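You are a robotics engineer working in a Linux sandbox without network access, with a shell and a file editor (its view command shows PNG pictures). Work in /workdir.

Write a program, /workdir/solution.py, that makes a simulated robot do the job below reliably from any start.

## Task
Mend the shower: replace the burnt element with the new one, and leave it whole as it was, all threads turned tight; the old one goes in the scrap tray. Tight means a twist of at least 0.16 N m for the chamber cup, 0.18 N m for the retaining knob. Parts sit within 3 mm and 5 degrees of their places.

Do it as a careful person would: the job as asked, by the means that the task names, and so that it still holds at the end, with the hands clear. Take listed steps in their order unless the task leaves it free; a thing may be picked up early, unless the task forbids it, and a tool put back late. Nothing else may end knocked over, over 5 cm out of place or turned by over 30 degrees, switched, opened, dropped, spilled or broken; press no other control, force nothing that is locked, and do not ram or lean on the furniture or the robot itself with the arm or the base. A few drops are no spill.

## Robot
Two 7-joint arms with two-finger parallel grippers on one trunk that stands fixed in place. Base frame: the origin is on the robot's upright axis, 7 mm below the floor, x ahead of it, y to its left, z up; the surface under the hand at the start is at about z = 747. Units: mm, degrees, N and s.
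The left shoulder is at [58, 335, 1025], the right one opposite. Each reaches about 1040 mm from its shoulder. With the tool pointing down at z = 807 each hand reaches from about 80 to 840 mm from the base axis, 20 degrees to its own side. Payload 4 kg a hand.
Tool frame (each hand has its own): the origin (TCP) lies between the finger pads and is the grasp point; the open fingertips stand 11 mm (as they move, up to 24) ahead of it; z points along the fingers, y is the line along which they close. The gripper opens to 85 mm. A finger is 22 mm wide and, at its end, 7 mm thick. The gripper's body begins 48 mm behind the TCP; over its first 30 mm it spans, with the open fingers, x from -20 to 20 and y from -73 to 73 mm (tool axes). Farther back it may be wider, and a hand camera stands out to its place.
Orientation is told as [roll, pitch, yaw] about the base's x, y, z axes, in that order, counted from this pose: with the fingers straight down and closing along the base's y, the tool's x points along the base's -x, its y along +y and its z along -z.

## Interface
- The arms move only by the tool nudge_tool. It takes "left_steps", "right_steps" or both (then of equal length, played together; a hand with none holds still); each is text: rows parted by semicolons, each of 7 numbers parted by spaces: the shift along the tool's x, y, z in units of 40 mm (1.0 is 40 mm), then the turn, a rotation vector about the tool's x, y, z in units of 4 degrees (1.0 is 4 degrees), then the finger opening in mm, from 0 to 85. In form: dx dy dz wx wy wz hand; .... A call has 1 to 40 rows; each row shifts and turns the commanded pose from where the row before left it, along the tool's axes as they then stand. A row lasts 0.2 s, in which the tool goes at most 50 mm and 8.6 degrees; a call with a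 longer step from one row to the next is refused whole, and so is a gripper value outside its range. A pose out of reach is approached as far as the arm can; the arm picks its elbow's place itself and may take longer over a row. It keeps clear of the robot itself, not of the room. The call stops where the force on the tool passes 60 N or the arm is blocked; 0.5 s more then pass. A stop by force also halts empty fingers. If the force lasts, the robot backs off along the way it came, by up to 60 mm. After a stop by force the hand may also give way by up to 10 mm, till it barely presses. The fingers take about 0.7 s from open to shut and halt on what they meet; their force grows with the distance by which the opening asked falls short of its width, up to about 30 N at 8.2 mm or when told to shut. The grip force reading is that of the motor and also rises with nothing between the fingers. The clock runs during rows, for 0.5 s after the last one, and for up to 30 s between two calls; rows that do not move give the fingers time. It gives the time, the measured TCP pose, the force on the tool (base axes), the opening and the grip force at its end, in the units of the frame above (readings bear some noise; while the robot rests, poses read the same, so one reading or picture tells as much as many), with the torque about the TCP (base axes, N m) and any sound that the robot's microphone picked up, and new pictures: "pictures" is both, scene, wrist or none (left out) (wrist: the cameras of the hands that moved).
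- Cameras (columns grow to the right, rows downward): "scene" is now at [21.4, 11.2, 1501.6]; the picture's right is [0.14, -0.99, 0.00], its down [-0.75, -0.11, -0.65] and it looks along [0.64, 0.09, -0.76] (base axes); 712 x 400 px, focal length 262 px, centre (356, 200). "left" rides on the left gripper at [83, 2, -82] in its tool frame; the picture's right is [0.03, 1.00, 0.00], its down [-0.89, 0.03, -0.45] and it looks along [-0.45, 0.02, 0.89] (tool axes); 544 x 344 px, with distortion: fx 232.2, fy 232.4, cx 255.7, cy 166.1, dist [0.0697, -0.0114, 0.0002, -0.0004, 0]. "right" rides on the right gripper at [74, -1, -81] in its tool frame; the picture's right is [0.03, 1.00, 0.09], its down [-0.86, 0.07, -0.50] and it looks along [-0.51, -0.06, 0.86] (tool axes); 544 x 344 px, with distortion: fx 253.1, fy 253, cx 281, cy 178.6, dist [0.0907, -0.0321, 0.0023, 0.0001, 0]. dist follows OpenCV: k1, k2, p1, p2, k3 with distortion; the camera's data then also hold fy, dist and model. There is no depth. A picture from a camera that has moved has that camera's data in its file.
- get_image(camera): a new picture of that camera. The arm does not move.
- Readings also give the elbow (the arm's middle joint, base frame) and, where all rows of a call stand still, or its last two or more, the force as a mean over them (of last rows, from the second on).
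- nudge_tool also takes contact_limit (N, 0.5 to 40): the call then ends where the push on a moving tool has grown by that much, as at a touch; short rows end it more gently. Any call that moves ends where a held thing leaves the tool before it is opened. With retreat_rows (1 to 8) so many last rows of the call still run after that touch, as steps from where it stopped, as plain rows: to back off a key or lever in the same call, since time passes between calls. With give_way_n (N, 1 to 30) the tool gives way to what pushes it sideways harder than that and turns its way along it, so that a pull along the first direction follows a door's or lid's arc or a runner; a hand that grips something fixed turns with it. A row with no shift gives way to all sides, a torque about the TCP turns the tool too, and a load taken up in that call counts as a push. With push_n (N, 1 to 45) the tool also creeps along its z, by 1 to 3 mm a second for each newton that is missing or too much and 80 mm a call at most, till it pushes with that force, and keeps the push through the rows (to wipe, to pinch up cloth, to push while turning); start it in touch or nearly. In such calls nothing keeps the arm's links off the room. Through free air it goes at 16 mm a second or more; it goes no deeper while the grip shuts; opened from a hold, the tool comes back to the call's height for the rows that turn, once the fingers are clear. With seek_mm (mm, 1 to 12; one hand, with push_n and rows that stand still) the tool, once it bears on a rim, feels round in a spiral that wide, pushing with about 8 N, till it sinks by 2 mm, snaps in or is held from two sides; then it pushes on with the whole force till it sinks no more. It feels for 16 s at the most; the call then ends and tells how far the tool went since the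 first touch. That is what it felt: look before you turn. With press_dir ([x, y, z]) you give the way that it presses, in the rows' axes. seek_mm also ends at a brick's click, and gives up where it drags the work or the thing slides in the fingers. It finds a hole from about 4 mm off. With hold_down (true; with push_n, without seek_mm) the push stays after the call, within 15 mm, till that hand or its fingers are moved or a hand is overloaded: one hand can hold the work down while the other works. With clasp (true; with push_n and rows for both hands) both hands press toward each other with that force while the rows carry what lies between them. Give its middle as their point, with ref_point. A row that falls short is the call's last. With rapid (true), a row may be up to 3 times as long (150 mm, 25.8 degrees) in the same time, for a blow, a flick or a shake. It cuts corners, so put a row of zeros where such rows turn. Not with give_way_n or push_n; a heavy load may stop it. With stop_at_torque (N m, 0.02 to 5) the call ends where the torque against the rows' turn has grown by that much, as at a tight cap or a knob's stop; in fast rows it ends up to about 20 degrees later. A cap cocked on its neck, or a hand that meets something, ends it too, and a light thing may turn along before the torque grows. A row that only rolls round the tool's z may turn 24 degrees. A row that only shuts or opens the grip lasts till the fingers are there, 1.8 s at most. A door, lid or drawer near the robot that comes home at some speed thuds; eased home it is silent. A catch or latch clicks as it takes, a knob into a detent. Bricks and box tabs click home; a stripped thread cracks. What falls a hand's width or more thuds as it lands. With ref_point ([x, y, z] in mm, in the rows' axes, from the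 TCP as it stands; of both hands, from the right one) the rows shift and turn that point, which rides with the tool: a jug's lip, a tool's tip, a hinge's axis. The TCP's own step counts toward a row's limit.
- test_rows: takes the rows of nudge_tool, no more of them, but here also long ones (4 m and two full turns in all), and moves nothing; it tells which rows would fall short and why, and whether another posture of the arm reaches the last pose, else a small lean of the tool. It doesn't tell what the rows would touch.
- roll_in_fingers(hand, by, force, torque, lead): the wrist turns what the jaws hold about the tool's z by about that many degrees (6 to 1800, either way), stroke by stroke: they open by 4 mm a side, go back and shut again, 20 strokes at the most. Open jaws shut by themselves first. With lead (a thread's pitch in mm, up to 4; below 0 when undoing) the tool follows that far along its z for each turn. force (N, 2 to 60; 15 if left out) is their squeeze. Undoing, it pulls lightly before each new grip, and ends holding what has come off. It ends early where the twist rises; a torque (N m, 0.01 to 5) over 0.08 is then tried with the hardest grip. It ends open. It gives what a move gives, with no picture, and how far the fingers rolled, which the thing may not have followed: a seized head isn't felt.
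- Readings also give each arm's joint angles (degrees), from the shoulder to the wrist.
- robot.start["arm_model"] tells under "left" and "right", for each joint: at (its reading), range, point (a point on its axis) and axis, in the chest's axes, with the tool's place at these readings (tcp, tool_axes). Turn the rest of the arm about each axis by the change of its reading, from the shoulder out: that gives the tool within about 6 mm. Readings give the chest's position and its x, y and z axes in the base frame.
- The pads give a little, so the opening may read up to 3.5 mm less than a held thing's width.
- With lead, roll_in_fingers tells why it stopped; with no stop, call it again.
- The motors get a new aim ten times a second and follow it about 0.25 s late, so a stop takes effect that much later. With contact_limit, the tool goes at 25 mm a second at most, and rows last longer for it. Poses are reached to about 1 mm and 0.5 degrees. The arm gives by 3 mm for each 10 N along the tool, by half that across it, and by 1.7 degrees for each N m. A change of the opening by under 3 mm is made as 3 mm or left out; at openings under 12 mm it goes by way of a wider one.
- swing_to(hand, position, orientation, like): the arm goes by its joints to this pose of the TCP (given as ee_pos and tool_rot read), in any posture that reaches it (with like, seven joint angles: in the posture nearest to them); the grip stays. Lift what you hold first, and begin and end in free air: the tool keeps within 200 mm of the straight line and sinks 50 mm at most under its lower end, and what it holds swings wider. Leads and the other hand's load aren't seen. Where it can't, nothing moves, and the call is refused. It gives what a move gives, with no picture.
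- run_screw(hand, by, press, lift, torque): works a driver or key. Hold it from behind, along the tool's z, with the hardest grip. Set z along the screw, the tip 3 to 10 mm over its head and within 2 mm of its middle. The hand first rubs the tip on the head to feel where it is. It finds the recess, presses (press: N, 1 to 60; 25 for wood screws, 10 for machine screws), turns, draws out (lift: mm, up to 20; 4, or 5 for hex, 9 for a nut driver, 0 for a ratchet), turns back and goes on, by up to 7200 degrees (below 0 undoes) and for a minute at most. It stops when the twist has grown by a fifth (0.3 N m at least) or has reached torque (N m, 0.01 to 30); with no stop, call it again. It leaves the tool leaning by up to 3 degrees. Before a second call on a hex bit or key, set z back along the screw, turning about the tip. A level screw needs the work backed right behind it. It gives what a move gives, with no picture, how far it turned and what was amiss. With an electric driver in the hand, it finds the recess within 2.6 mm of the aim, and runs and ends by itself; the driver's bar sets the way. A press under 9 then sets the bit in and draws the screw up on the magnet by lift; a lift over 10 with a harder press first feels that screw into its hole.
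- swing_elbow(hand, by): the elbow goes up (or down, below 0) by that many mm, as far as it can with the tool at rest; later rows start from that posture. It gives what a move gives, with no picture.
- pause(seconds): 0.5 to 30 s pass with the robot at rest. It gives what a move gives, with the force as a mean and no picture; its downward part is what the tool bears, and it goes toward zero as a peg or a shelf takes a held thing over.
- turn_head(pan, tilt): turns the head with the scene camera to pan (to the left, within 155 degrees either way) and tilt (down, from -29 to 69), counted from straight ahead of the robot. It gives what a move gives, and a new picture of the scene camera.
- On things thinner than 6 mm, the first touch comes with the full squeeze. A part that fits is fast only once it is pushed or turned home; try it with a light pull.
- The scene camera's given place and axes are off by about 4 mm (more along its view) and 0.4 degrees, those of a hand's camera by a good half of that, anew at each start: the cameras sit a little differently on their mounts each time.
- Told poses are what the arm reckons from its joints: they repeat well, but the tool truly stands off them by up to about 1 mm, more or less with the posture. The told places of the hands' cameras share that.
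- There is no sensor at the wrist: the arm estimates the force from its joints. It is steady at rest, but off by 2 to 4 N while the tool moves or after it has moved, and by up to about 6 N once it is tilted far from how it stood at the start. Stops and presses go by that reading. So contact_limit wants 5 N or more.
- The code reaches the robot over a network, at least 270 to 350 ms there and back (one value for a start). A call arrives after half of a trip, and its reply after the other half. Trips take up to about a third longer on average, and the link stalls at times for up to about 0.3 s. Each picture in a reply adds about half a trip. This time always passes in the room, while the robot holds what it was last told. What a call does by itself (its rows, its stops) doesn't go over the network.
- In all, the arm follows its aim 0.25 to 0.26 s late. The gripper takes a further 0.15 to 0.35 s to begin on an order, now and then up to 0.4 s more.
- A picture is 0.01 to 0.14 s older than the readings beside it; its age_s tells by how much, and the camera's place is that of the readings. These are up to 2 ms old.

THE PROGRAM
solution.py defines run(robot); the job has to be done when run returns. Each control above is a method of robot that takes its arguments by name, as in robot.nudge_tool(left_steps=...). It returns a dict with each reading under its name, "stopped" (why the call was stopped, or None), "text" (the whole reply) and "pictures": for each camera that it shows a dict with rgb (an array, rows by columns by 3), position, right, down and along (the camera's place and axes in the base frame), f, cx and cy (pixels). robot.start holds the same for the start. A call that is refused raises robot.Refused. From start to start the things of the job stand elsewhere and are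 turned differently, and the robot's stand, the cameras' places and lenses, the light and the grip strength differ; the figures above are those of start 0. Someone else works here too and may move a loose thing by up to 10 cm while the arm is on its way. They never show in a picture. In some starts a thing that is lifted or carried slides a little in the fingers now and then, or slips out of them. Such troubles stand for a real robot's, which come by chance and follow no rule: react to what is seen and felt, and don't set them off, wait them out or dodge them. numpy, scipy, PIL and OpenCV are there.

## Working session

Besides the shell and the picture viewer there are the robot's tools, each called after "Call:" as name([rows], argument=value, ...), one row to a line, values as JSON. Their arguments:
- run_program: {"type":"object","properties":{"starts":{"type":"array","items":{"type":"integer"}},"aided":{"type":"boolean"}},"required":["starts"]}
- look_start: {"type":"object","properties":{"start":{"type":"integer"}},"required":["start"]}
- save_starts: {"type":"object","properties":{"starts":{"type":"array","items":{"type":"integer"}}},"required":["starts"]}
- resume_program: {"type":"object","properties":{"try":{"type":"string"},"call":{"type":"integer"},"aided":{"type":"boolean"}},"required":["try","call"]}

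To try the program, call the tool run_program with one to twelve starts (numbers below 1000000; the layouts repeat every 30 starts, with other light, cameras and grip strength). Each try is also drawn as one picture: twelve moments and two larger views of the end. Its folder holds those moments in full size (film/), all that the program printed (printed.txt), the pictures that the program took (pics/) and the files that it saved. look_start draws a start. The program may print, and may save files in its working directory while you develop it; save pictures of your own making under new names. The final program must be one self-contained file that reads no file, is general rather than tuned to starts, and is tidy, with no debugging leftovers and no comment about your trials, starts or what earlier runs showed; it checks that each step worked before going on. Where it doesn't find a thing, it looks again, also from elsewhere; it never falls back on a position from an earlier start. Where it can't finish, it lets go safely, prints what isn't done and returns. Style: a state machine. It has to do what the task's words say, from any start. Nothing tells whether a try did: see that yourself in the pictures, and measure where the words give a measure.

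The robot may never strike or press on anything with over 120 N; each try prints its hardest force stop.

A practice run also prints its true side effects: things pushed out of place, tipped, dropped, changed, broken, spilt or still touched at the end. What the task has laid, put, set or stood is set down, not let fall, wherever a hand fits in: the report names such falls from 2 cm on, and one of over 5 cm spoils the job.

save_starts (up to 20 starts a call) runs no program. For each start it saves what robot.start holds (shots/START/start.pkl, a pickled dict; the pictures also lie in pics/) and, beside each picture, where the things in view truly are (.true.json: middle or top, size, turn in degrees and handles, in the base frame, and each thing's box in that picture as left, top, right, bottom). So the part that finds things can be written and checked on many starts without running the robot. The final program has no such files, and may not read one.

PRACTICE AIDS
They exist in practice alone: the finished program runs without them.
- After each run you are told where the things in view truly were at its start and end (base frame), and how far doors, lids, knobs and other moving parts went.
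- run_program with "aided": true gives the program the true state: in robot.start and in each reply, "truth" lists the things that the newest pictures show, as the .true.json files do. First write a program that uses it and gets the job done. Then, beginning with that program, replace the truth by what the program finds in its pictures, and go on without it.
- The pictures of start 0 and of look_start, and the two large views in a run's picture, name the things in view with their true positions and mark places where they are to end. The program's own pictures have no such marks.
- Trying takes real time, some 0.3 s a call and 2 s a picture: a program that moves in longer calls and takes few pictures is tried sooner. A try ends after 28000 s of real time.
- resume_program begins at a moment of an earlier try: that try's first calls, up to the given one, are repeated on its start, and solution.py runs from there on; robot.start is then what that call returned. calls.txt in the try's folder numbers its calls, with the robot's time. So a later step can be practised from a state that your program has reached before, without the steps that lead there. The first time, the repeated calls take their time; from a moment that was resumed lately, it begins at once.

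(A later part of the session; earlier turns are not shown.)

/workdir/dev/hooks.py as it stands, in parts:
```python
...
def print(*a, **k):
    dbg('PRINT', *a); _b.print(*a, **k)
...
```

```bash
cd /workdir && cat src/30_vision.py dev/hooks.py dev/build.py dev/x_quiet.py dev/l
```

```text
# ---------------------------------------------------------------- seeing

# Each paint's redness, blueness and brightness (logarithms, against white) and their spreads.
PAINTS = {
    "white": ((0.0, 0.0, -0.05), (0.07, 0.08, 0.3)),
    "blue": ((-0.4, 0.72, -0.2), (0.22, 0.24, 0.5)),
    "grey": ((0.0, 0.03, -0.5), (0.07, 0.08, 0.35)),
    "cream": ((0.04, -0.14, -0.1), (0.07, 0.08, 0.4)),
    "coil": ((0.02, -0.05, -0.6), (0.08, 0.11, 0.4)),
    "brass": ((0.18, -0.8, -0.7), (0.18, 0.3, 0.6)),
    "char": ((0.16, -0.17, -1.2), (0.12, 0.11, 0.35)),
}


def fingertip(opening):
    """How far the fingertips stand ahead of the TCP at this opening."""
    return float(np.interp(opening, [0, 20, 40, 60, 85], [24, 23.8, 22, 18.3, 11]))


def sample(image, pixels):
    """The image's values at the given pixels, interpolated."""
    if not len(pixels):
        return np.zeros(pixels.shape[:-1] + image.shape[2:])
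    where = np.clip(pixels, -1e4, 1e4).astype(np.float32).reshape(len(pixels), -1, 2)
    found = cv2.remap(image, where, None, cv2.INTER_LINEAR, borderMode=cv2.BORDER_REPLICATE)
    return found.reshape(pixels.shape[:-1] + image.shape[2:])


class View:
    """A picture with its camera. fix is the measured error of the camera's mount."""

    def __init__(self, picture, fix=None, tool=None, opening=85.0, white=None):
        self.rgb = cv2.GaussianBlur(picture["rgb"].astype(np.float32), (0, 0), 0.7)
        self.balance(self.brightest() if white is None else white)
        axes = np.array([picture["right"], picture["down"], picture["along"]], float).T
        self.told = Pose(picture["position"], Rotation.from_matrix(axes).as_matrix())
        self.camera = self.told @ fix if fix else self.told
        self.focal = np.array([picture["f"], picture.get("fy", picture["f"])], float)
        self.centre = np.array([picture["cx"], picture["cy"]], float)
        self.dist = np.array(picture.get("dist", np.zeros(5)), float)
        self.size = np.array(self.rgb.shape[1::-1])
        self.tool, self.opening = tool, opening

    def brightest(self, mask=...):
        colours = self.rgb[mask].reshape(-1, 3)
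        paleness = colours.min(1)
        return 0.95 * colours[paleness >= np.percentile(paleness, 95)].mean(0)

    def balance(self, white):
        red, green, blue = np.moveaxis(np.log(self.rgb / np.float32(white) + 0.02), -1, 0)
        self.redness, self.blueness = red - green, blue - (red + green) / 2
        self.brightness = np.maximum(np.maximum(red, green), blue)
        self.matches = {}

    def match(self, paint):
        """For each pixel, how much it looks like the paint, from 0 to 1."""
        if paint not in self.matches:
            tones = self.redness, self.blueness, self.brightness
            misses = [(tone - mean) / spread for tone, mean, spread in zip(tones, *PAINTS[paint])]
            self.matches[paint] = np.exp(-0.5 * sum(miss ** 2 for miss in misses))
            if paint in ("white", "cream"):
                overexposed = (self.rgb.max(2) > 250) & (self.rgb.min(2) > 190)
                self.matches[paint][overexposed] = 0.8
        return self.matches[paint]

    def project(self, points, camera=None):
        local = (camera or self.camera).into(points)
        x, y = np.moveaxis(local[..., :2] / np.maximum(local[..., 2:], 1.0), -1, 0)
        k1, k2, p1, p2, k3 = self.dist
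        r2 = np.minimum(x * x + y * y, 3.0)
        gain = 1 + r2 * (k1 + r2 * (k2 + r2 * k3))
        bent = np.stack([x * gain + 2 * p1 * x * y + p2 * (r2 + 2 * x * x),
                         y * gain + 2 * p2 * x * y + p1 * (r2 + 2 * y * y)], -1)
        return bent * self.focal + self.centre

    def rays(self, pixels):
        flat = ((np.asarray(pixels, float) - self.centre) / self.focal).reshape(-1, 1, 2)
        flat = cv2.undistortPoints(flat, np.eye(3), self.dist).reshape(-1, 2)
        return unit(np.c_[flat, np.ones(len(flat))]) @ self.camera.R.T

    def on_plane(self, pixels, point, normal=Z):
        rays = self.rays(pixels)
        along = ((point - self.camera.p) @ normal) / (rays @ normal)
        return self.camera.p + rays * along[:, None]

    def sees(self, points):
        """Which points lie in the picture and not behind the hand's own fingers."""
        pixels = self.project(points)
        seen = np.all((pixels > 3) & (pixels < self.size - 4), -1)
        if self.tool is not None:
            eye = self.tool.into(self.camera.p)
            rays = self.tool.into(points) - eye
            tip, gap = fingertip(self.opening), self.opening / 2
            for side in (13.0, 0.0, -13.0):
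                share = (side - eye[0]) / np.minimum(rays[..., 0], -1e-6)
                y = np.abs(eye[1] + share * rays[..., 1])
                back = tip + 2 - eye[2] - share * rays[..., 2]
                finger = (back > 0) & (y > gap - 2) & (y < gap + 16 + 1.5 * np.maximum(back - 25, 0))
                seen &= ~((share < 1.05) & (finger | (back > 66)))
        return seen


Outline = namedtuple("Outline", "points pixels normals")


def outline(view, shape, pose, spacing=3.0):
    """Where the part's paints meet each other or the background, as the view shows them."""
    eye = pose.into(view.camera.p)
    step = spacing * length(eye - Z * shape.height / 2) / view.focal[0]
    points, tangents = [], []
    for ring in shape.rings:
        spokes = circle(max(8, int(2 * np.pi * ring.radius / step)))
        for z in (ring.low, ring.high):
            points.append(spokes * ring.radius + Z * z)
            tangents.append(np.cross(Z, spokes))
        if length(eye[:2]) > ring.radius:
            count = max(1, int((ring.high - ring.low) / step))
            heights = ring.low + (np.arange(count) + 0.5) * (ring.high - ring.low) / count
            for side in (-1, 1):
                flank = bearing(eye) + side * np.degrees(np.arccos(ring.radius / length(eye[:2])))
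                points.append(heading(flank) * ring.radius + heights[:, None] * Z)
                tangents.append(np.tile(Z, (count, 1)))
    points, tangents = np.vstack(points), np.vstack(tangents)
    pixels = view.project(pose.out(points))
    normals = unit(view.project(pose.out(points + 0.1 * tangents)) - pixels)[:, ::-1] * [1, -1]
    paints = np.array([ring.paint for ring in shape.rings] + ["none"])
    one, other = (paints[shape.cast(eye, view.rays(pixels + side * normals) @ pose.R)[0]]
                  for side in (-0.4, 0.4))
    in_front = shape.cast(eye, unit(points - eye))[1] > np.linalg.norm(points - eye, axis=1) - 1.0
    keep = (one != other) & (one != "bowl") & (other != "bowl") & in_front & view.sees(pose.out(points))
    return Outline(points[keep], pixels[keep], normals[keep])


def edge_marks(view, shape, pose, reach):
    """The outline, moved onto the picture's strongest edges within reach (pixels)."""
    line = outline(view, shape, pose)
    if not len(line.points):
        return line
    offsets = np.arange(-reach - 1, reach + 1.01, 0.5)
    profile = np.sqrt(sample(view.rgb, line.pixels[:, None] + offsets[:, None] * line.normals[:, None]))
    slope = np.linalg.norm(profile[:, 2:] - profile[:, :-2], axis=2)
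    peak = (slope[:, 1:-1] >= slope[:, :-2]) & (slope[:, 1:-1] > slope[:, 2:])
    merit = peak * slope[:, 1:-1] * np.exp(-0.5 * (offsets[2:-2] / reach) ** 2)
    rows, best = np.arange(len(merit)), merit.argmax(1)
    before, top, after = (slope[rows, best + k] for k in range(3))
    shift = offsets[2:-2][best] + 0.25 * (after - before) / np.maximum(2 * top - before - after, 1e-6)
    keep = merit[rows, best] > 0.25
    return Outline(line.points[keep], (line.pixels + shift[:, None] * line.normals)[keep],
                   line.normals[keep])


def dark_dots(view):
    """Pixels of small dark spots on a bright ground."""
    grey = view.rgb.mean(2)
    ground = cv2.morphologyEx(grey, cv2.MORPH_CLOSE, cv2.getStructuringElement(cv2.MORPH_ELLIPSE, (9, 9)))
    depth = (ground - grey) / np.maximum(ground, 1)
    count, labels, stats, _ = cv2.connectedComponentsWithStats((depth > 0.1).astype(np.uint8))
    rows, columns = np.indices(grey.shape)
    mass, x, y = (np.bincount(labels.ravel(), ((depth - 0.1) * k).ravel(), count)
                  for k in (1, columns, rows))
    keep = (stats[:, 2:4].max(1) <= 10) & (mass > 0.1)
    return np.c_[x[keep], y[keep]] / mass[keep, None]


def hole_marks(view, shape, pose):
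    """The spray holes in the picture, each matched to the nearest circle of holes."""
    dots = dark_dots(view)
    if not len(dots):
        return Outline(np.zeros((0, 3)), dots, dots)
    spots = level(pose.into(view.on_plane(dots, pose.out(Z * shape.sieve), pose.axis)))
    misses = np.abs(np.linalg.norm(spots, axis=1)[:, None] - SIEVE_RADII * shape.scale)
    points = unit(spots) * SIEVE_RADII[misses.argmin(1), None] * shape.scale + Z * shape.sieve
    along = view.project(pose.out(points + np.cross(Z, unit(spots)))) - view.project(pose.out(points))
    keep = (misses.min(1) < 3.0) & view.sees(pose.out(points))
    return Outline(points[keep], dots[keep], (unit(along)[:, ::-1] * [1, -1])[keep])


Fit = namedtuple("Fit", "pose scale fix support holes")


def fit(views, shape, pose, shift, tilt, size=0.0, mount=(0.0, 0.0), reaches=(6, 4, 2, 2)):
    """Move the shape from the given pose until it matches the pictures.

    shift (along the pose's axes), tilt, size and mount (the camera's place and turn) tell how
    far each may plausibly be off. support is the share of the outline that ends on an edge.
    """
    slack = np.r_[np.ones(3) * shift, np.ones(2) * tilt, size, np.repeat(mount, 3)]
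    free = slack > 0

    def unpack(values):
        x = np.zeros(len(slack))
        x[free] = values * slack[free]
        middle = pose.out(Z * shape.height / 2)
        moved = pose.turned(turn(pose.R @ [x[3], x[4], 0]), middle).shifted(pose.R @ x[:3])
        return moved.shifted(-moved.axis * shape.height * x[5]), 1 + x[5], Pose(x[6:9], turn(x[9:]))

    def misses(values):
        moved, scale, fix = unpack(values)
        return [((view.project(moved.out(line.points * scale), camera @ fix) - line.pixels)
                 * line.normals).sum(1) for view, camera, line, _ in marks]

    def cost(values):
        miss = np.concatenate([m / noise for m, (*_, noise) in zip(misses(values), marks)])
        return np.r_[np.sign(miss) * np.sqrt(np.log1p(miss ** 2)), values]

    cameras = [view.camera for view in views]
    values = np.zeros(free.sum())
    for reach in reaches:
        moved, scale, fix = unpack(values)
        sized, marks = shape.scaled(scale), []
        for view, camera in zip(views, cameras):
            view.camera = camera @ fix
            lines = [(edge_marks(view, sized, moved, reach), max(0.7, reach / 3))]
            if shape.sieve and reach <= 2:
                lines.append((hole_marks(view, sized, moved), 0.25))
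            marks += [(view, camera, line._replace(points=line.points / scale), noise)
                      for line, noise in lines]
        values = least_squares(cost, values, diff_step=None, max_nfev=12).x
    moved, scale, fix = unpack(values)
    final = [(np.abs(m), noise < 0.5) for m, (*_, noise) in zip(misses(values), marks)]
    expected = sum(len(outline(view, shape.scaled(scale), moved).points) for view in views)
    for view, camera in zip(views, cameras):
        view.camera = camera
    return Fit(moved, scale, fix,
               sum((m < 1.0).sum() for m, is_hole in final if not is_hole) / max(expected, 20),
               sum((m < 0.6).sum() for m, is_hole in final if is_hole) / len(views))




# ---- dev hooks
import pickle as _pickle, time as _time, builtins as _b
np.set_printoptions(precision=2, suppress=True, linewidth=250)
_S = dict(t=0.0, n=0, truth={}, log=None, notes=[])
_NAMES = {'knob': 'retaining knob', 'plate': 'spray plate', 'cup': 'chamber cup', 'cover': 'retaining knob'}
def dbg(*a):
    if _S['log'] is None: _S['log'] = open('log.txt', 'w')
    _b.print('[%d %.0f]' % (_S['n'], _S['t']), *a, file=_S['log'], flush=True)
def print(*a, **k):
    dbg('PRINT', *a); _b.print(*a, **k)
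def truth(name):
    t = _S['truth'].get(_NAMES.get(name, name))
    if not t: return ''
    return 'T:%s yaw %s tilt %s z %s size %s' % (t.get('centre', t.get('top')), t.get('yaw'), t.get('tilt'), t.get('foot_top_z'), t['size'][0])
def truth_in(hand, part):
    t = _S['truth'].get(_NAMES.get(part.name, part.name))
    if not t: return 'T:none'
    mid = part.pose.out(Z * ((part.handle.low + part.handle.high) / 2 if part.name == 'cover' else part.shape.height / 2))
    return 'T: off(tool) %s tilt %s/%.0f' % ((np.array(t['centre']) - mid) @ hand.pose.R, t['tilt'], angle_between(part.pose.axis, Z))
def dbg_state(name, job):
    dbg('STATE', name)
    if job.robot._f:
        class P(_pickle.Pickler):
            def persistent_id(s, o):
                if o is job.robot: return 'robot'
                if isinstance(o, type) and globals().get(o.__name__) is o: return o.__name__
                if isinstance(o, View): return 'none'
        with open('state_%d.pkl' % _S['n'], 'wb') as f: P(f).dump((name, {k: v for k, v in job.__dict__.items() if k not in ('setbacks', 'state')}))
def dbg_end(): dbg('END'); _b.print('t=%.0f calls=%d' % (_S['t'], _S['n']))
class DevRobot:
    def __init__(s, robot):
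        s._r = robot; s.start = robot.start; s.Refused = robot.Refused
        s._f = None if 'replay' in type(robot).__dict__ else open('rec.pkl', 'wb')
        s._save('start', {}, robot.start)
    def _save(s, name, kw, res):
        if not s._f: return
        r = dict(res); r['text'] = ''; kw = {}
        if not res.get('pictures'): r.pop('truth', None)
        r['pictures'] = {c: {**p, 'rgb': None} for c, p in (res.get('pictures') or {}).items()}
        _pickle.dump((name, kw, r), s._f); s._f.flush()
    def __getattr__(s, name):
        def call(**kw):
            res = getattr(s._r, name)(**kw)
            _S['n'] += 1; _S['t'] = res.get('time_s', _S['t'])
            s._save(name, kw, res)
            if res.get('pictures') and 'truth' in res: _S['truth'] = {t['name']: t for t in res['truth']}
            h = kw.get('hand') or ('left' if 'left_steps' in kw else 'right' if 'right_steps' in kw else None)
            if h:
                rows = kw.get(h + '_steps', '').split(';')
                opt = {k: v for k, v in kw.items() if not k.endswith('_steps') and k not in ('hand', 'like', 'position', 'orientation')}
                extra = [l[:150] for l in res['text'].split('\n') if not l.startswith(('left_', 'right_', 'time_s', 'chest', 'head', 'stopped')) and 'joints allow' not in l]
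                st = res['stopped'] or ''
                st = 'CONTACT' if 'as much as was asked' in st else 'TORQUE' if 'torque grew' in st else st
                dbg('  .', name[:5], h[0], len(rows), opt or '', 'p', res[h + '_ee_pos'], 'r', res[h + '_tool_rot'], 'F', res[h + '_ft_force'], 'Tz', res[h + '_ft_torque'][2], 'w', res[h + '_gripper_width'], res[h + '_finger_force'], 'j', [round(j) for j in res[h + '_joint angles']], st, *extra)
            else: dbg('  .', name, kw)
            return res
        return call

_RESUME = None
def dbg_resume(job):
    if not _RESUME: return None
    import base64, io
    class U(_pickle.Unpickler):
        def persistent_load(s, n): return job.robot if n == 'robot' else None if n == 'none' else globals()[n]
    name, d = U(io.BytesIO(base64.b64decode(_RESUME))).load()
    for old, new in zip(job.hands, d['hands']): new.__dict__.update({k: v for k, v in old.__dict__.items() if k not in new.__dict__})
    job.__dict__.update(d)
    return getattr(job, name)

def dbg_hold(h):
    h.look(); dbg('hold', h.load.name, truth_in(h, h.load))
#    dbg('pull', np.array(F), h.heard)

def dbg_yaw(h):
    h.look(); dbg('yaws', [(_S['truth'].get(n) or {}).get('yaw') for n in ('retaining knob', 'spray plate', 'chamber cup', 'clamped shower body')], [(_S['truth'].get(n) or {}).get('foot_top_z') for n in ('retaining knob', 'chamber cup')])
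import sys, glob, os
os.chdir('/workdir')
text = ''.join(open(f).read().strip('\n') + '\n\n\n' for f in sorted(glob.glob('src/[0-9]*.py'))).rstrip('\n') + '\n'
if 'final' in sys.argv:
    text = ''.join(l for l in text.splitlines(True) if not l.rstrip().endswith('#dbg'))
else:
    text += open('dev/hooks.py').read()
    for extra in sys.argv[1:]:
        if extra.endswith('.pkl'):
            import base64; text += '_RESUME = %r\n' % base64.b64encode(open(extra, 'rb').read())
        else: text += open(extra).read()
compile(text, 'solution.py', 'exec')
open('solution.py', 'w').write(text)
print(len(text.splitlines()), 'lines')
def dbg_yaw(h): pass
def dbg_hold(h): pass
#!/bin/bash
# dev/l RUN [from to]: log without calls, or with calls in a range
f=$(ls -d /workdir/runs/$1*| tail -1)/log.txt
if [ -z "$2" ]; then grep -v -e '\]   \. ' -e ' track ' -e '\] guess' $f | cut -c1-250; else awk -v a=$2 -v b=$3 '{n=substr($1,2)+0; if(n>=a&&n<=b)print}' $f | cut -c1-250; fi
```

```bash
cd /workdir && dev/l 037_start198 211 275 | grep -v track | cut -c1-230; ls runs/037_start198 | head -50
```

```text
[211 564]   . nudge r 1  p [618.7, -36.9, 903.1] r [0.2, -0.3, -152.4] F [-0.8, 0.2, -0.1] Tz -0.13 w 85.1 0.1 j [25, 52, -7, 53, 6, 76, -3] 
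[211 564] touch height-top 1.60
[211 564] STATE close_shower
[212 568]   . nudge r 15  p [618.1, -35.8, 951.5] r [-0.2, 0.1, 128.1] F [-2.6, 1.0, 0.2] Tz -0.21 w 85.1 0.1 j [31, 49, 9, 49, -7, 83, -76] 
[213 568]   . get_image {'camera': 'right'}
[214 571]   . nudge r 8  p [618.0, -36.5, 950.6] r [0.2, 0.0, -72.0] F [-0.2, -0.1, -0.2] Tz -0.15 w 85.1 0.0 j [11, 57, -52, 47, 42, 90, 61] 
[215 571]   . get_image {'camera': 'right'}
[215 571] see_shower [ 0.13 -0.08  1.05] sup 1.00 holes 0 
[215 571] shows char [np.float32(0.0015387665), np.float32(0.0018428615)]
[216 581]   . nudge r 38  p [679.7, -297.0, 886.7] r [-0.2, -0.1, 148.4] F [-1.1, 1.5, -0.7] Tz -0.01 w 85.1 0.1 j [-7, 52, -25, 58, 20, 73, -46] 
[217 581]   . get_image {'camera': 'right'}
[218 586]   . nudge r 16  p [680.2, -296.9, 886.9] r [-0.2, 0.0, 58.4] F [-1.8, -0.1, 0.8] Tz -0.2 w 85.1 0.1 j [1, 50, -5, 58, 4, 71, -127] 
[219 586]   . get_image {'camera': 'right'}
[219 586] measure cup [ 680.09 -298.66  798.6 ] [0. 0. 1.] sup 0.80 holes 0 [0.72, 0.69] 
[220 588]   . nudge r 1  p [680.1, -297.0, 886.6] r [-0.2, 0.0, 58.5] F [-1.8, 0.0, 0.9] Tz -0.2 w 67.3 0.1 j [1, 50, -5, 58, 4, 71, -127] 
[221 591]   . nudge r 8  p [679.7, -298.3, 838.7] r [0.0, 0.1, 93.0] F [-0.1, 0.2, -0.1] Tz -0.11 w 67.3 0.0 j [-2, 54, -12, 62, 10, 66, -96] 
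[222 594]   . nudge r 10 {'contact_limit': 6.0} p [680.6, -298.9, 808.6] r [0.0, 0.1, 92.9] F [-0.7, -0.5, 2.0] Tz -0.18 w 67.3 0.0 j [-3, 56, -13, 63, 12, 62, -97] 
[223 596]   . nudge r 1  p [680.7, -298.8, 809.1] r [0.0, 0.1, 93.0] F [-0.6, -0.8, 1.3] Tz -0.19 w 47.2 36.1 j [-3, 56, -13, 63, 12, 62, -97] 
[223 596] shut cup w-width -0.1 off [-0.19  0.6  10.5 ]
[224 598]   . nudge r 1  p [680.6, -298.8, 809.0] r [0.0, 0.1, 93.0] F [-0.7, -0.8, 1.6] Tz -0.18 w 63.4 0.2 j [-3, 56, -13, 63, 12, 62, -97] 
[225 600]   . nudge r 5  p [680.3, -299.4, 809.2] r [0.1, 0.0, -177.1] F [-0.3, 1.2, -1.1] Tz -0.15 w 63.4 0.0 j [-17, 64, -51, 62, 47, 72, -26] 
[226 601]   . nudge r 1  p [681.0, -298.2, 808.8] r [0.1, 0.0, -177.1] F [0.4, -0.1, -0.2] Tz -0.15 w 63.4 0.0 j [-17, 65, -50, 62, 47, 72, -26] 
[227 603]   . nudge r 1  p [680.9, -298.6, 808.8] r [0.0, 0.0, -177.1] F [-0.3, -0.3, 0.0] Tz -0.17 w 47.2 35.8 j [-17, 64, -50, 62, 47, 72, -26] 
[227 603] shut cup w-width -0.1 off [-0.21  0.02 10.2 ]
[228 610]   . nudge r 29  p [618.4, -36.7, 935.4] r [0.0, 0.2, -2.4] F [0.3, -1.2, 0.6] Tz -0.19 w 46.5 33.6 j [7, 66, -77, 48, 63, 97, 123] 
[229 610]   . nudge r 1  p [618.5, -37.0, 935.7] r [0.0, 0.1, -2.5] F [0.3, -1.1, 0.3] Tz -0.19 w 46.5 33.8 j [7, 66, -77, 48, 63, 97, 123] 
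[230 618]   . nudge r 37 {'contact_limit': 6.0} p [618.1, -36.3, 878.4] r [-0.1, 0.1, -2.5] F [-0.5, -0.4, 0.4] Tz -0.11 w 46.5 33.6 j [6, 69, -74, 54, 64, 90, 120] CONTACT
[231 619]   . nudge r 8 {'contact_limit': 6.0} p [618.1, -36.3, 878.4] r [-0.1, 0.1, -2.5] F [-0.7, -0.1, 0.2] Tz -0.12 w 46.5 34.0 j [6, 69, -74, 54, 64, 90, 120] CONTACT
[231 619] offer cup over 10.4 foot off [-0.19  0.5   0.  ]
[232 637]   . nudge r 8 {'push_n': 8, 'press_dir': [-7.33831374124174e-05, -1.1276226545901544e-07, 0.9999999973074514], 'seek_mm': 5} p [618.0, -36.4, 878.0] r [0.8, -0.2, -6.0] F [-5.4, -4.9, 12.3] Tz -0.14 w 46.5 34.3 j [5, 68,
[232 637] offer sought cup over 10.0 foot off [0.04 1.12 0.  ]
[233 638]   . nudge r 8 {'contact_limit': 6.0} p [618.0, -36.4, 878.0] r [0.7, -0.2, -6.0] F [-2.9, -1.4, 1.6] Tz -0.22 w 46.5 34.0 j [5, 68, -71, 55, 61, 88, 118] CONTACT
[234 640]   . nudge r 8 {'contact_limit': 6.0} p [618.1, -36.4, 878.0] r [0.7, 0.0, -6.0] F [-3.5, -2.1, 1.8] Tz -0.24 w 46.5 34.1 j [5, 68, -71, 55, 60, 88, 118] CONTACT
[235 642]   . nudge r 20 {'contact_limit': 12.0} p [618.1, -36.3, 878.0] r [0.7, 0.1, -6.1] F [-3.0, -2.2, -1.9] Tz -0.28 w 46.5 34.0 j [6, 67, -70, 55, 60, 88, 118] CONTACT
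[236 644]   . nudge r 20 {'contact_limit': 12.0} p [618.1, -36.1, 878.0] r [0.6, 0.3, -8.4] F [-2.8, -6.2, -4.2] Tz -0.24 w 46.5 33.6 j [6, 67, -70, 55, 59, 88, 116] CONTACT
[237 645]   . nudge r 20 {'contact_limit': 12.0} p [618.2, -36.1, 878.0] r [0.6, 0.5, -7.1] F [-4.2, -3.7, -5.2] Tz -0.14 w 46.5 34.1 j [6, 67, -70, 54, 59, 88, 118] CONTACT
[238 647]   . nudge r 20 {'contact_limit': 12.0} p [618.2, -36.1, 878.0] r [0.6, 0.5, -6.8] F [-4.0, -2.5, -4.3] Tz -0.25 w 46.5 34.1 j [6, 67, -69, 54, 59, 88, 118] CONTACT
[239 648]   . nudge r 1 {'contact_limit': 6.0} p [618.2, -36.1, 878.0] r [0.6, 0.5, -6.8] F [-5.8, -4.3, -2.7] Tz -0.24 w 46.5 33.9 j [6, 67, -69, 54, 59, 88, 118] 
[239 648] PRINT close_shower: the cup does not come off the shower with a light pull
[240 650]   . nudge r 1  p [618.3, -36.0, 878.4] r [0.6, 0.4, -6.8] F [0.2, 1.2, 0.0] Tz -0.07 w 66.7 0.0 j [6, 67, -69, 54, 59, 87, 118] 
[241 652]   . nudge r 3  p [619.4, -35.5, 912.5] r [1.1, 0.1, -6.8] F [0.1, 0.3, 1.2] Tz -0.25 w 66.7 0.0 j [6, 65, -70, 52, 57, 90, 120] 
[242 660]   . nudge r 40  p [435.2, -383.2, 1020.5] r [-0.2, -0.3, -176.5] F [0.5, 1.2, -0.6] Tz -0.23 w 66.7 0.1 j [-47, 18, -51, 97, 14, 72, -4] 
[243 662]   . nudge r 5  p [417.9, -417.0, 1031.2] r [0.0, -0.1, 165.4] F [-1.3, 2.1, -0.3] Tz -0.18 w 66.7 0.1 j [-50, 14, -46, 98, 11, 73, -12] 
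[244 663]   . nudge r 1  p [418.1, -416.9, 1031.1] r [0.0, -0.2, 165.4] F [-1.3, 2.3, -0.5] Tz -0.19 w 66.7 0.0 j [-50, 14, -46, 98, 11, 73, -12] 
[245 664]   . nudge r 1  p [420.1, -419.8, 1029.8] r [0.0, -0.2, 165.9] F [-2.6, 1.5, -0.1] Tz -0.12 w 66.7 0.0 j [-50, 15, -46, 97, 11, 73, -12] 
[246 668]   . swing r 1  p [419.9, -419.8, 1029.8] r [-0.2, -0.2, 165.9] F [-0.4, -0.1, -0.2] Tz -0.16 w 66.7 0.1 j [-15, 10, -1, 98, 0, 72, 0] 
[246 668] STATE close_shower
[247 674]   . nudge r 28  p [618.4, -36.9, 952.2] r [-0.1, -0.2, -72.4] F [-1.4, -1.3, 0.8] Tz -0.13 w 66.7 0.1 j [18, 52, -27, 47, 21, 85, 70] 
[248 676]   . nudge r 1  p [618.4, -37.2, 951.4] r [0.0, -0.2, -72.4] F [-1.4, -0.5, 1.7] Tz -0.11 w 85.1 0.0 j [18, 52, -27, 47, 21, 85, 70] 
[249 676]   . get_image {'camera': 'right'}
[250 680]   . nudge r 8  p [618.2, -36.8, 952.1] r [-0.1, 0.2, 127.7] F [0.8, -0.1, -0.1] Tz -0.13 w 85.1 0.0 j [47, 56, 58, 49, -44, 92, -59] 
[251 680]   . get_image {'camera': 'right'}
[251 680] see_shower [-0.3   0.22  0.75] sup 1.00 holes 0 
[251 680] shows char [np.float32(0.05793659), np.float32(0.010050739)]
[252 682]   . nudge r 1  p [618.4, -37.1, 951.9] r [0.0, 0.2, 127.9] F [0.9, -0.1, 0.0] Tz -0.13 w 67.3 0.1 j [47, 56, 58, 49, -44, 92, -59] 
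[253 685]   . nudge r 13  p [618.2, -36.8, 898.8] r [-0.1, 0.2, 57.9] F [-3.8, 0.9, 0.5] Tz -0.08 w 67.3 0.0 j [50, 62, 66, 55, -53, 89, -124] 
[254 688]   . nudge r 10 {'contact_limit': 6.0} p [618.8, -36.9, 869.2] r [-0.1, 0.1, 57.9] F [0.0, -0.1, 3.1] Tz 0.05 w 67.3 0.0 j [51, 64, 66, 58, -55, 86, -122] 
[255 690]   . nudge r 1  p [618.1, -36.5, 869.2] r [0.0, 0.1, 57.6] F [1.5, 2.8, 1.3] Tz 0.08 w 47.2 36.0 j [51, 64, 66, 58, -55, 86, -122] 
[255 690] shut cup w-width -0.1 off [ 0.05 -0.06 11.39]
[256 694]   . nudge r 21  p [619.0, -24.1, 871.8] r [-0.1, 1.0, -126.2] F [8.2, 4.9, -0.9] Tz -0.23 w 0.0 26.4 j [26, 53, -5, 56, 3, 71, 23] stopped in row 13 (right hand): the held thing left the tool; the commanded pose is now t
[257 696]   . nudge r 8 {'contact_limit': 6.0} p [617.3, -22.5, 875.5] r [-0.2, 0.9, -125.9] F [0.9, 1.9, 1.5] Tz -0.28 w 0.0 26.2 j [27, 53, -5, 55, 3, 72, 24] stopped in row 5 (right hand): the held thing left the tool; the comm
[257 696] unscrew h 2.9 rise 3.7
[258 697]   . nudge r 1  p [617.2, -22.4, 871.6] r [-0.2, 0.7, -126.1] F [2.2, 0.7, 1.4] Tz -0.1 w 0.0 25.7 j [27, 53, -5, 56, 3, 71, 23] 
[259 699]   . nudge r 1  p [617.1, -22.4, 871.4] r [-0.2, 0.7, -126.1] F [1.8, 0.6, 1.2] Tz -0.1 w 61.7 0.1 j [27, 53, -5, 56, 3, 71, 23] 
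[260 703]   . nudge r 15  p [616.2, -39.9, 872.7] r [0.0, 0.5, 57.6] F [-3.9, -6.8, 1.3] Tz -0.09 w 61.7 0.0 j [41, 54, 33, 58, -27, 75, -135] 
[261 705]   . nudge r 1  p [616.0, -35.1, 872.1] r [0.2, 0.3, 57.6] F [-0.4, 1.2, 0.5] Tz 0.0 w 0.0 29.0 j [41, 55, 33, 57, -27, 75, -135] 
[262 710]   . nudge r 21  p [616.4, -35.1, 874.0] r [-0.2, 0.2, -2.0] F [-0.1, 0.0, -0.2] Tz -0.23 w 0.0 28.7 j [13, 58, -41, 55, 34, 77, 132] 
[263 713]   . nudge r 8 {'contact_limit': 6.0} p [615.8, -35.1, 882.7] r [-0.2, 0.2, -2.0] F [0.6, 0.0, -3.2] Tz -0.26 w 0.0 28.7 j [13, 58, -41, 54, 34, 78, 132] 
[263 713] unscrew h 5.1 rise 8.7
[264 717]   . nudge r 15 {'contact_limit': 12.0} p [616.3, -35.1, 926.5] r [-0.2, 0.2, -2.0] F [-1.1, -0.6, -2.0] Tz -0.28 w 0.0 29.4 j [14, 56, -41, 50, 33, 84, 134] 
[264 717] PRINT close_shower: the cup slipped out of the fingers
[265 719]   . nudge r 1  p [616.3, -35.3, 926.2] r [-0.2, 0.2, -2.0] F [-1.2, -0.3, -2.2] Tz -0.28 w 20.1 0.1 j [14, 56, -41, 50, 33, 84, 134] 
[266 720]   . nudge r 3  p [615.9, -34.7, 961.9] r [-0.2, 0.2, -2.0] F [-1.3, -0.3, -1.0] Tz -0.35 w 20.1 0.1 j [15, 54, -41, 45, 32, 89, 135] 
[267 729]   . nudge r 40  p [431.8, -394.8, 1026.0] r [-0.1, 0.0, 179.5] F [-1.1, 0.3, 0.7] Tz -0.22 w 20.1 0.0 j [-14, 11, -5, 98, 1, 71, 8] 
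[268 731]   . nudge r 4  p [419.4, -418.8, 1030.3] r [-0.1, -0.1, 166.2] F [-1.5, 0.1, 2.1] Tz -0.21 w 20.1 0.0 j [-16, 10, -2, 98, 0, 72, 0] 
[269 732]   . swing r 1  p [420.3, -420.3, 1030.0] r [-0.1, -0.1, 165.7] F [-2.3, -0.6, 1.3] Tz -0.17 w 20.1 0.1 j [-16, 10, -2, 98, 0, 72, 0] 
[269 732] STATE close_shower
[270 736]   . nudge r 15  p [618.5, -36.2, 940.1] r [-0.1, 0.0, -152.3] F [-1.0, -1.5, -1.4] Tz -0.17 w 20.1 0.1 j [23, 50, -14, 49, 10, 82, -5] 
[271 737]   . nudge r 1  p [618.4, -36.4, 940.1] r [-0.1, 0.0, -152.3] F [-1.0, -1.4, -1.5] Tz -0.17 w 0.0 28.9 j [22, 50, -14, 49, 10, 82, -5] 
[272 742]   . nudge r 20 {'contact_limit': 6.0} p [618.6, -36.6, 910.2] r [-0.1, 0.0, -152.3] F [-2.0, 1.0, -0.2] Tz -0.08 w 0.0 29.2 j [22, 52, -13, 52, 11, 77, -5] 
[273 744]   . nudge r 5  p [618.1, -36.7, 950.0] r [0.0, 0.1, -135.0] F [0.3, -1.1, -0.4] Tz -0.17 w 0.0 29.4 j [22, 50, -17, 48, 13, 83, 11] 
[274 746]   . nudge r 1  p [618.1, -36.8, 949.9] r [0.0, 0.1, -135.1] F [0.3, -0.9, -0.2] Tz -0.17 w 85.1 0.0 j [22, 50, -17, 48, 13, 83, 11] 
[275 746]   . get_image {'camera': 'right'}
calls.txt
film
film.png
log.txt
pics
printed.txt
rec.pkl
solution.py
state_0.pkl
state_107.pkl
state_123.pkl
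state_153.pkl
state_158.pkl
state_176.pkl
state_179.pkl
state_205.pkl
state_211.pkl
state_246.pkl
state_269.pkl
state_32.pkl
state_358.pkl
state_366.pkl
state_374.pkl
state_382.pkl
state_390.pkl
state_53.pkl
```

```bash
cd /workdir && dev/l 037_start198 190 211 | grep -v track | cut -c1-210; grep -h "232 637" runs/037_start198/log.txt | head -1 | cut -c230-; for r in runs/036_* runs/037_*; do echo -n "$(basename $r) "; grep -A0 -h -e "offer" -e "pushed" $r/log.txt | sed -e 's/foot off.*//' -e 's/\[[0-9 ]*\] //' -e 's/offer //' -e 's/ over//' | cut -c1-28 | tr '\n' '|' ; grep -A12 "STATE check_new" $r/log.txt | grep "touch height" | head -1 | cut -d' ' -f5; done
```

```text
[190 521]   . nudge r 9  p [598.5, -218.4, 832.5] r [-0.1, 0.0, 101.8] F [1.3, 0.3, 0.4] Tz -0.07 w 48.5 0.0 j [42, 57, 62, 83, -52, 71, -53] 
[191 524]   . nudge r 10 {'contact_limit': 6.0} p [598.3, -218.9, 802.7] r [-0.1, 0.0, 101.7] F [-1.5, 1.3, 0.2] Tz 0.02 w 48.5 0.0 j [42, 60, 61, 84, -54, 68, -51] 
[192 526]   . nudge r 1  p [598.2, -218.8, 803.0] r [-0.1, 0.0, 101.7] F [-2.1, 1.3, 0.5] Tz 0.02 w 27.7 35.5 j [42, 60, 61, 84, -54, 68, -51] 
[192 526] shut new element w-width -0.3 off [-0.5  -0.15 20.79]
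[193 528]   . nudge r 1  p [598.2, -218.8, 803.0] r [-0.1, 0.0, 101.7] F [-1.4, 1.4, 0.3] Tz 0.02 w 43.9 0.1 j [42, 60, 61, 84, -54, 68, -51] 
[194 530]   . nudge r 5  p [598.6, -218.9, 802.6] r [-0.1, 0.0, -168.2] F [1.2, -0.7, 1.4] Tz -0.19 w 43.9 0.0 j [9, 47, -5, 82, 4, 50, -3] 
[195 531]   . nudge r 1  p [598.3, -218.9, 802.6] r [-0.2, 0.0, -168.4] F [1.1, -0.7, 1.1] Tz -0.19 w 43.9 0.1 j [9, 47, -4, 82, 4, 50, -3] 
[196 533]   . nudge r 1  p [598.3, -218.9, 802.6] r [-0.2, 0.0, -168.4] F [1.0, -0.7, 1.4] Tz -0.18 w 27.7 35.3 j [9, 47, -4, 82, 4, 50, -3] 
[196 533] shut new element w-width -0.3 off [-0.08 -0.54 20.4 ]
[197 536]   . nudge r 11  p [618.2, -36.5, 896.7] r [-0.2, 0.0, -152.2] F [-0.7, -0.9, -0.5] Tz -0.14 w 27.7 35.3 j [24, 52, -8, 54, 6, 75, -3] 
[198 537]   . nudge r 1  p [618.2, -37.0, 896.4] r [-0.2, 0.0, -152.3] F [-0.7, -1.0, -0.8] Tz -0.14 w 27.7 35.9 j [24, 52, -8, 54, 6, 75, -3] 
[199 542]   . nudge r 21 {'contact_limit': 6.0} p [618.8, -37.3, 863.5] r [-0.2, 0.0, -152.3] F [-1.2, 0.2, 1.7] Tz 0.0 w 27.7 36.0 j [24, 53, -8, 57, 6, 70, -3] CONTACT
[200 544]   . nudge r 4 {'contact_limit': 6.0} p [618.7, -37.1, 863.4] r [-0.1, 0.2, -152.3] F [-0.2, 0.1, 1.4] Tz -0.08 w 27.7 35.9 j [24, 53, -8, 57, 6, 70, -3] CONTACT
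[200 544] offer new element over 1.9 foot off [ 0.45 -0.3   0.  ]
[201 546]   . nudge r 8 {'push_n': 20, 'press_dir': [-4.854151607052501e-20, 0.003490651415223736, 0.9999939076577904]} p [618.1, -36.4, 861.9] r [-0.1, 0.4, -152.3] F [-8.4, -2.0, 20.3] Tz 0.03 w 27.7 35.5 j [
[201 546] pushed over 0.4 snap
[202 548]   . nudge r 1  p [618.1, -36.4, 861.8] r [0.0, 0.5, -152.4] F [-1.4, 1.0, 0.7] Tz 0.06 w 47.9 0.0 j [24, 53, -8, 58, 6, 69, -4] 
[203 550]   . nudge r 3  p [618.4, -37.3, 883.1] r [-0.3, 0.0, -152.4] F [0.3, -0.3, -0.6] Tz -0.14 w 47.9 0.1 j [24, 52, -8, 55, 6, 73, -3] 
[204 551]   . nudge r 1  p [618.5, -37.4, 882.8] r [-0.3, 0.0, -152.4] F [0.0, -0.5, -0.5] Tz -0.14 w 47.9 0.0 j [24, 52, -8, 55, 6, 73, -3] 
[205 552]   . nudge r 1  p [618.5, -36.4, 898.1] r [0.0, 0.4, -152.4] F [1.9, 0.3, -2.6] Tz -0.31 w 47.9 0.2 j [24, 51, -8, 54, 6, 74, -3] 
[205 552] STATE check_new_element
[206 554]   . nudge r 3  p [618.4, -36.3, 903.3] r [0.2, -0.3, -152.4] F [-0.4, 0.2, -0.8] Tz -0.38 w 47.9 0.0 j [25, 52, -8, 53, 6, 76, -3] 
[207 555]   . nudge r 1  p [618.6, -36.5, 903.5] r [0.2, -0.3, -152.4] F [-0.1, 0.3, -1.0] Tz -0.37 w 0.0 28.5 j [25, 52, -8, 53, 6, 76, -3] 
[208 559]   . nudge r 21 {'contact_limit': 6.0} p [618.4, -36.7, 888.7] r [0.2, -0.3, -152.4] F [0.2, -0.9, 0.4] Tz -0.04 w 0.0 28.5 j [25, 52, -7, 54, 6, 74, -3] CONTACT
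[209 561]   . nudge r 11 {'contact_limit': 6.0} p [618.4, -36.7, 888.7] r [0.2, -0.3, -152.4] F [-0.2, -0.6, 0.5] Tz -0.05 w 0.0 28.8 j [25, 52, -7, 54, 6, 74, -3] CONTACT
[210 562]   . nudge r 1  p [618.3, -36.9, 902.6] r [0.2, -0.3, -152.4] F [-1.1, 0.2, -0.2] Tz -0.07 w 0.0 28.4 j [25, 52, -7, 53, 6, 76, -3] 
[211 564]   . nudge r 1  p [618.7, -36.9, 903.1] r [0.2, -0.3, -152.4] F [-0.8, 0.2, -0.1] Tz -0.13 w 85.1 0.1 j [25, 52, -7, 53, 6, 76, -3] 
[211 564] touch height-top 1.60
[211 564] STATE close_shower
, -71, 56, 61, 88, 118]  the right tool went since the first touch: [-0.1, -0.1, -0.3]
036_start180 new element 1.5 |--|pushed -0.0 snap|--|cup 4.2 |--|plate -0.3 |--|knob 5.0 |1.32
036_start181 new element 1.7 |--|pushed 0.5 snap|--|cover 8.3 |1.34
036_start182 new element 0.8 |--|pushed -0.7 snap|--|cover 11.8 |--|sought cover 6.2 |0.53
036_start183 new element 1.4 |--|pushed 0.0 snap|--|cover 7.9 |0.96
036_start184 new element 1.2 |--|pushed -0.5 snap|--|cup 6.0 |--|plate 0.7 |--|knob 5.8 |1.83
036_start185 new element 0.6 |--|pushed -0.8 snap|--|cover 11.3 |--|sought cover 10.9 |--|cover 5.0 |0.22
036_start186 new element 1.6 |--|pushed 0.2 snap|--|cup 4.8 |--|plate 27.3 |--|sought plate 0.6 |--|knob 6.8 |0.96
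036_start187 new element 0.3 |--|pushed -0.9 snap|--|cover 5.4 |0.24
036_start188 new element 1.8 |--|pushed 0.4 snap|--|cover 5.8 |0.81
036_start189 new element 0.2 |--|pushed -1.4 snap|--|cup 3.5 |--|plate -0.5 |--|knob 5.1 |0.42
036_start190 new element 10.1 |--|sought new element 3.6 |--|pushed 2.3 snap|--|cover 7.3 |0.55
036_start191 new element 1.6 |--|pushed -0.4 snap|--|cup 5.6 |--|plate 1.4 |--|knob 8.1 |1.86
037_start192 new element 0.2 |--|pushed -1.7 snap|--|cover 3.8 |0.62
037_start193 new element 1.3 |--|pushed -0.2 snap|--|cup 6.0 |--|plate 0.1 |--|knob 22.2 |--|sought knob 8.3 |0.87
037_start194 new element 0.8 |--|pushed -0.5 snap|--|cup 7.0 |--|plate 0.4 |--|knob 6.2 |0.66
037_start195 new element 1.0 |--|pushed -0.3 snap|--|cover 7.2 |0.52
037_start196 new element 0.3 |--|pushed -1.1 snap|--|cup 5.8 |--|plate -0.6 |--|knob 5.1 |-0.16
037_start197 new element -0.2 |--|pushed -1.5 snap|--|cover 7.3 |-0.25
037_start198 new element 1.9 |--|pushed 0.4 snap|--|cup 10.4 |--|sought cup 10.0 |--|cup 50.1 |--|sought cup 49.8 |1.60
037_start199 new element 1.3 |--|pushed -0.4 snap|--|cup 4.5 |--|plate -0.0 |--|knob 7.2 |0.33
037_start200 new element 0.5 |--|pushed -0.7 snap|--|cup 4.4 |--|plate 0.6 |--|knob 7.6 |0.67
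037_start201 new element 1.1 |--|pushed -0.2 snap|--|cup 5.3 |--|plate 0.2 |--|knob 8.6 |0.95
037_start202 new element -0.8 |--|pushed -1.8 snap|--|cover 5.7 |-0.00
037_start203 new element 0.6 |--|pushed -1.0 snap|--|cover 7.9 |-0.04
```

```bash
cd /workdir && cat > solution.py <<'EOF'
import numpy as np
def run(robot):
    r = robot.get_image(camera="right")
    print(robot.start["right_ee_pos"], robot.start["right_tool_rot"], robot.start["right_gripper_width"])
    for t in r["truth"]:
        print(t["name"], t.get("centre", t.get("top")), t.get("yaw"), t.get("tilt"), t.get("foot_top_z"))
    r = robot.get_image(camera="scene")
    for t in r["truth"]:
        print('  ', t["name"], t.get("centre", t.get("top")), t.get("yaw"), t.get("tilt"), t.get("foot_top_z"))
EOF
dev/l 036_start185 | grep -A8 "offer cover" | head -30; dev/l 032_start141 | grep -B2 -A12 "does not come off" | head -40
```

```text
[161 405] offer cover over 11.3 foot off [ 0.   -0.68  0.  ]
[162 422] offer sought cover over 10.9 foot off [-4.97 -0.6   0.  ]
[167 433] PRINT close_shower: the cover does not find its way in
[171 443] set_down cover dz 0.1
[177 457] STATE close_shower
[182 468] see_shower [-0.33  0.19  1.79] sup 1.00 holes 0 
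[182 468] shows char [np.float32(0.00020281611), np.float32(0.00026722014)]
[186 478] measure cover [ 602.88 -272.08  782.25] [0. 0. 1.] sup 0.96 holes 56 [0.82, 0.8] 
[190 489] shut cover w-width -0.3 off [ 0.51 -0.37 38.55]
--
[198 512] offer cover over 5.0 foot off [ 0.49 -0.04  0.  ]
[200 520] screw False z 3.2 roll 150 -0.22 [ 1.1  2.4 -1.3]
[204 535] screw False z 0.8 roll 150 -0.04 [-0.8  2.4  0.6]
[208 548] screw True z 1.0 roll -44 -0.24 [-1.2 -0.7 -1. ]
[212 556] twist 0.17 (-0.01)
[213 557] twist 0.18 (-0.01)
[214 558] twist 0.14 (-0.01)
[215 559] twist 0.19 (-0.01)
[216 560] twist 0.09 (-0.01)
[384 994] offer cup over 17.0 foot off [-0.37  0.2   0.  ]
[385 1012] offer sought cup over 16.2 foot off [-0.05  0.66  0.  ]
[392 1023] PRINT close_shower: the cup does not come off the shower with a light pull
[397 1040] STATE close_shower
[402 1052] see_shower [ 0.03 -0.13  1.39] sup 1.00 holes 0 T:[640.0, -40.0, 791.0] yaw -108.0 tilt 0 z [751.0, 831.0] size 154.0
[402 1052] shows char [np.float32(0.015204102), np.float32(0.008180803)]
[406 1062] shut cup w-width -0.3 off [ 0.23 -0.24 11.35]
[408 1070] unscrew h 2.3 rise 7.9
[413 1085] set_down cup dz -2.3
[420 1101]    free fit [ 619.49 -253.75  790.63] [-0.  0.  1.] sup 0.98
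[420 1101] measure cup [ 619.49 -253.78  790.67] [0. 0. 1.] sup 0.97 holes 0 [0.72, 0.7] T:[619.0, -253.0, 791.0] yaw -165.0 tilt 0 z [751.0, 832.0] size 51.0
[424 1111] shut cup w-width 0.3 off [-0.31  0.42 12.14]
[428 1117] shut cup w-width 0.3 off [-0.34 -0.37 11.54]
[432 1135] offer cup over 4.6 foot off [-0.5   0.47  0.  ]
[434 1142] screw False z 1.9 roll 150 -0.03 [-0.6  0.9 -0.3]
```

Call:
resume_program(try="037_start198", call=231, aided=true)

```text
start 198: the program ran to its end; ended at 621 s after 2 calls; force stops 0; side effects: shower cup is still touched; picture: runs/038_start198/film.png
truly, at the start (base frame, mm): spray plate middle [618.0, -36.0, 855.0], turned -82.0 degrees; new element middle [470.0, -203.0, 762.0], turned 179.0 degrees; retaining knob middle [618.0, -36.0, 888.0], turned -82.0 degrees; scrap tray top [737.0, 215.0, 765.0], turned 103.0 degrees
truly, at the end (base frame, mm): spray plate middle [378.0, 103.0, 769.0], turned -46.0 degrees; new element middle [618.0, -36.0, 843.0], turned -178.0 degrees; chamber cup middle [618.0, -36.0, 865.0], turned -108.0 degrees; retaining knob middle [518.0, 104.0, 774.0], turned -126.0 degrees; burnt element middle [737.0, 214.0, 787.0], turned 98.0 degrees; scrap tray top [737.0, 215.0, 765.0], turned 103.0 degrees; clamped shower body middle [638.0, -33.0, 798.0], turned -82.0 degrees; shower work board middle [760.0, -17.0, 755.0], turned -86.0 degrees; scrap tray middle [737.0, 215.0, 771.0], turned 103.0 degrees; shower leaflet middle [924.0, -6.0, 889.0], turned -86.0 degrees
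[617.9, -36.3, 878.2] [-0.1, 0.1, -2.5] 46.5
spray plate [378.0, 103.0, 769.0] -46.0 0 [749.0, 788.0]
new element [618.0, -36.0, 843.0] -178.0 0 [821.0, 865.0]
chamber cup [618.0, -36.0, 865.0] -108.0 0 [827.0, 903.0]
retaining knob [518.0, 104.0, 774.0] -126.0 0 [761.0, 788.0]
burnt element [737.0, 214.0, 787.0] 98.0 0 [765.0, 809.0]
scrap tray [737.0, 215.0, 765.0] 103.0 None None
clamped shower body [638.0, -33.0, 798.0] -82.0 0 [761.0, 836.0]
shower work board [760.0, -17.0, 755.0] -86.0 0 [749.0, 761.0]
scrap tray [737.0, 215.0, 771.0] 103.0 0 [761.0, 782.0]
shower leaflet [924.0, -6.0, 889.0] -86.0 0 [761.0, 1016.0]
   spray plate [378.0, 103.0, 769.0] -46.0 0 [749.0, 788.0]
   new element [618.0, -36.0, 843.0] -178.0 0 [821.0, 865.0]
   chamber cup [618.0, -36.0, 865.0] -108.0 0 [827.0, 903.0]
   retaining knob [518.0, 104.0, 774.0] -126.0 0 [761.0, 788.0]
   burnt element [737.0, 214.0, 787.0] 98.0 0 [765.0, 809.0]
   scrap tray [737.0, 215.0, 765.0] 103.0 None None
   clamped shower body [638.0, -33.0, 798.0] -82.0 0 [761.0, 836.0]
   shower work board [760.0, -17.0, 755.0] -86.0 0 [749.0, 761.0]
   scrap tray [737.0, 215.0, 771.0] 103.0 0 [761.0, 782.0]
   shower leaflet [924.0, -6.0, 889.0] -86.0 0 [761.0, 1016.0]
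```

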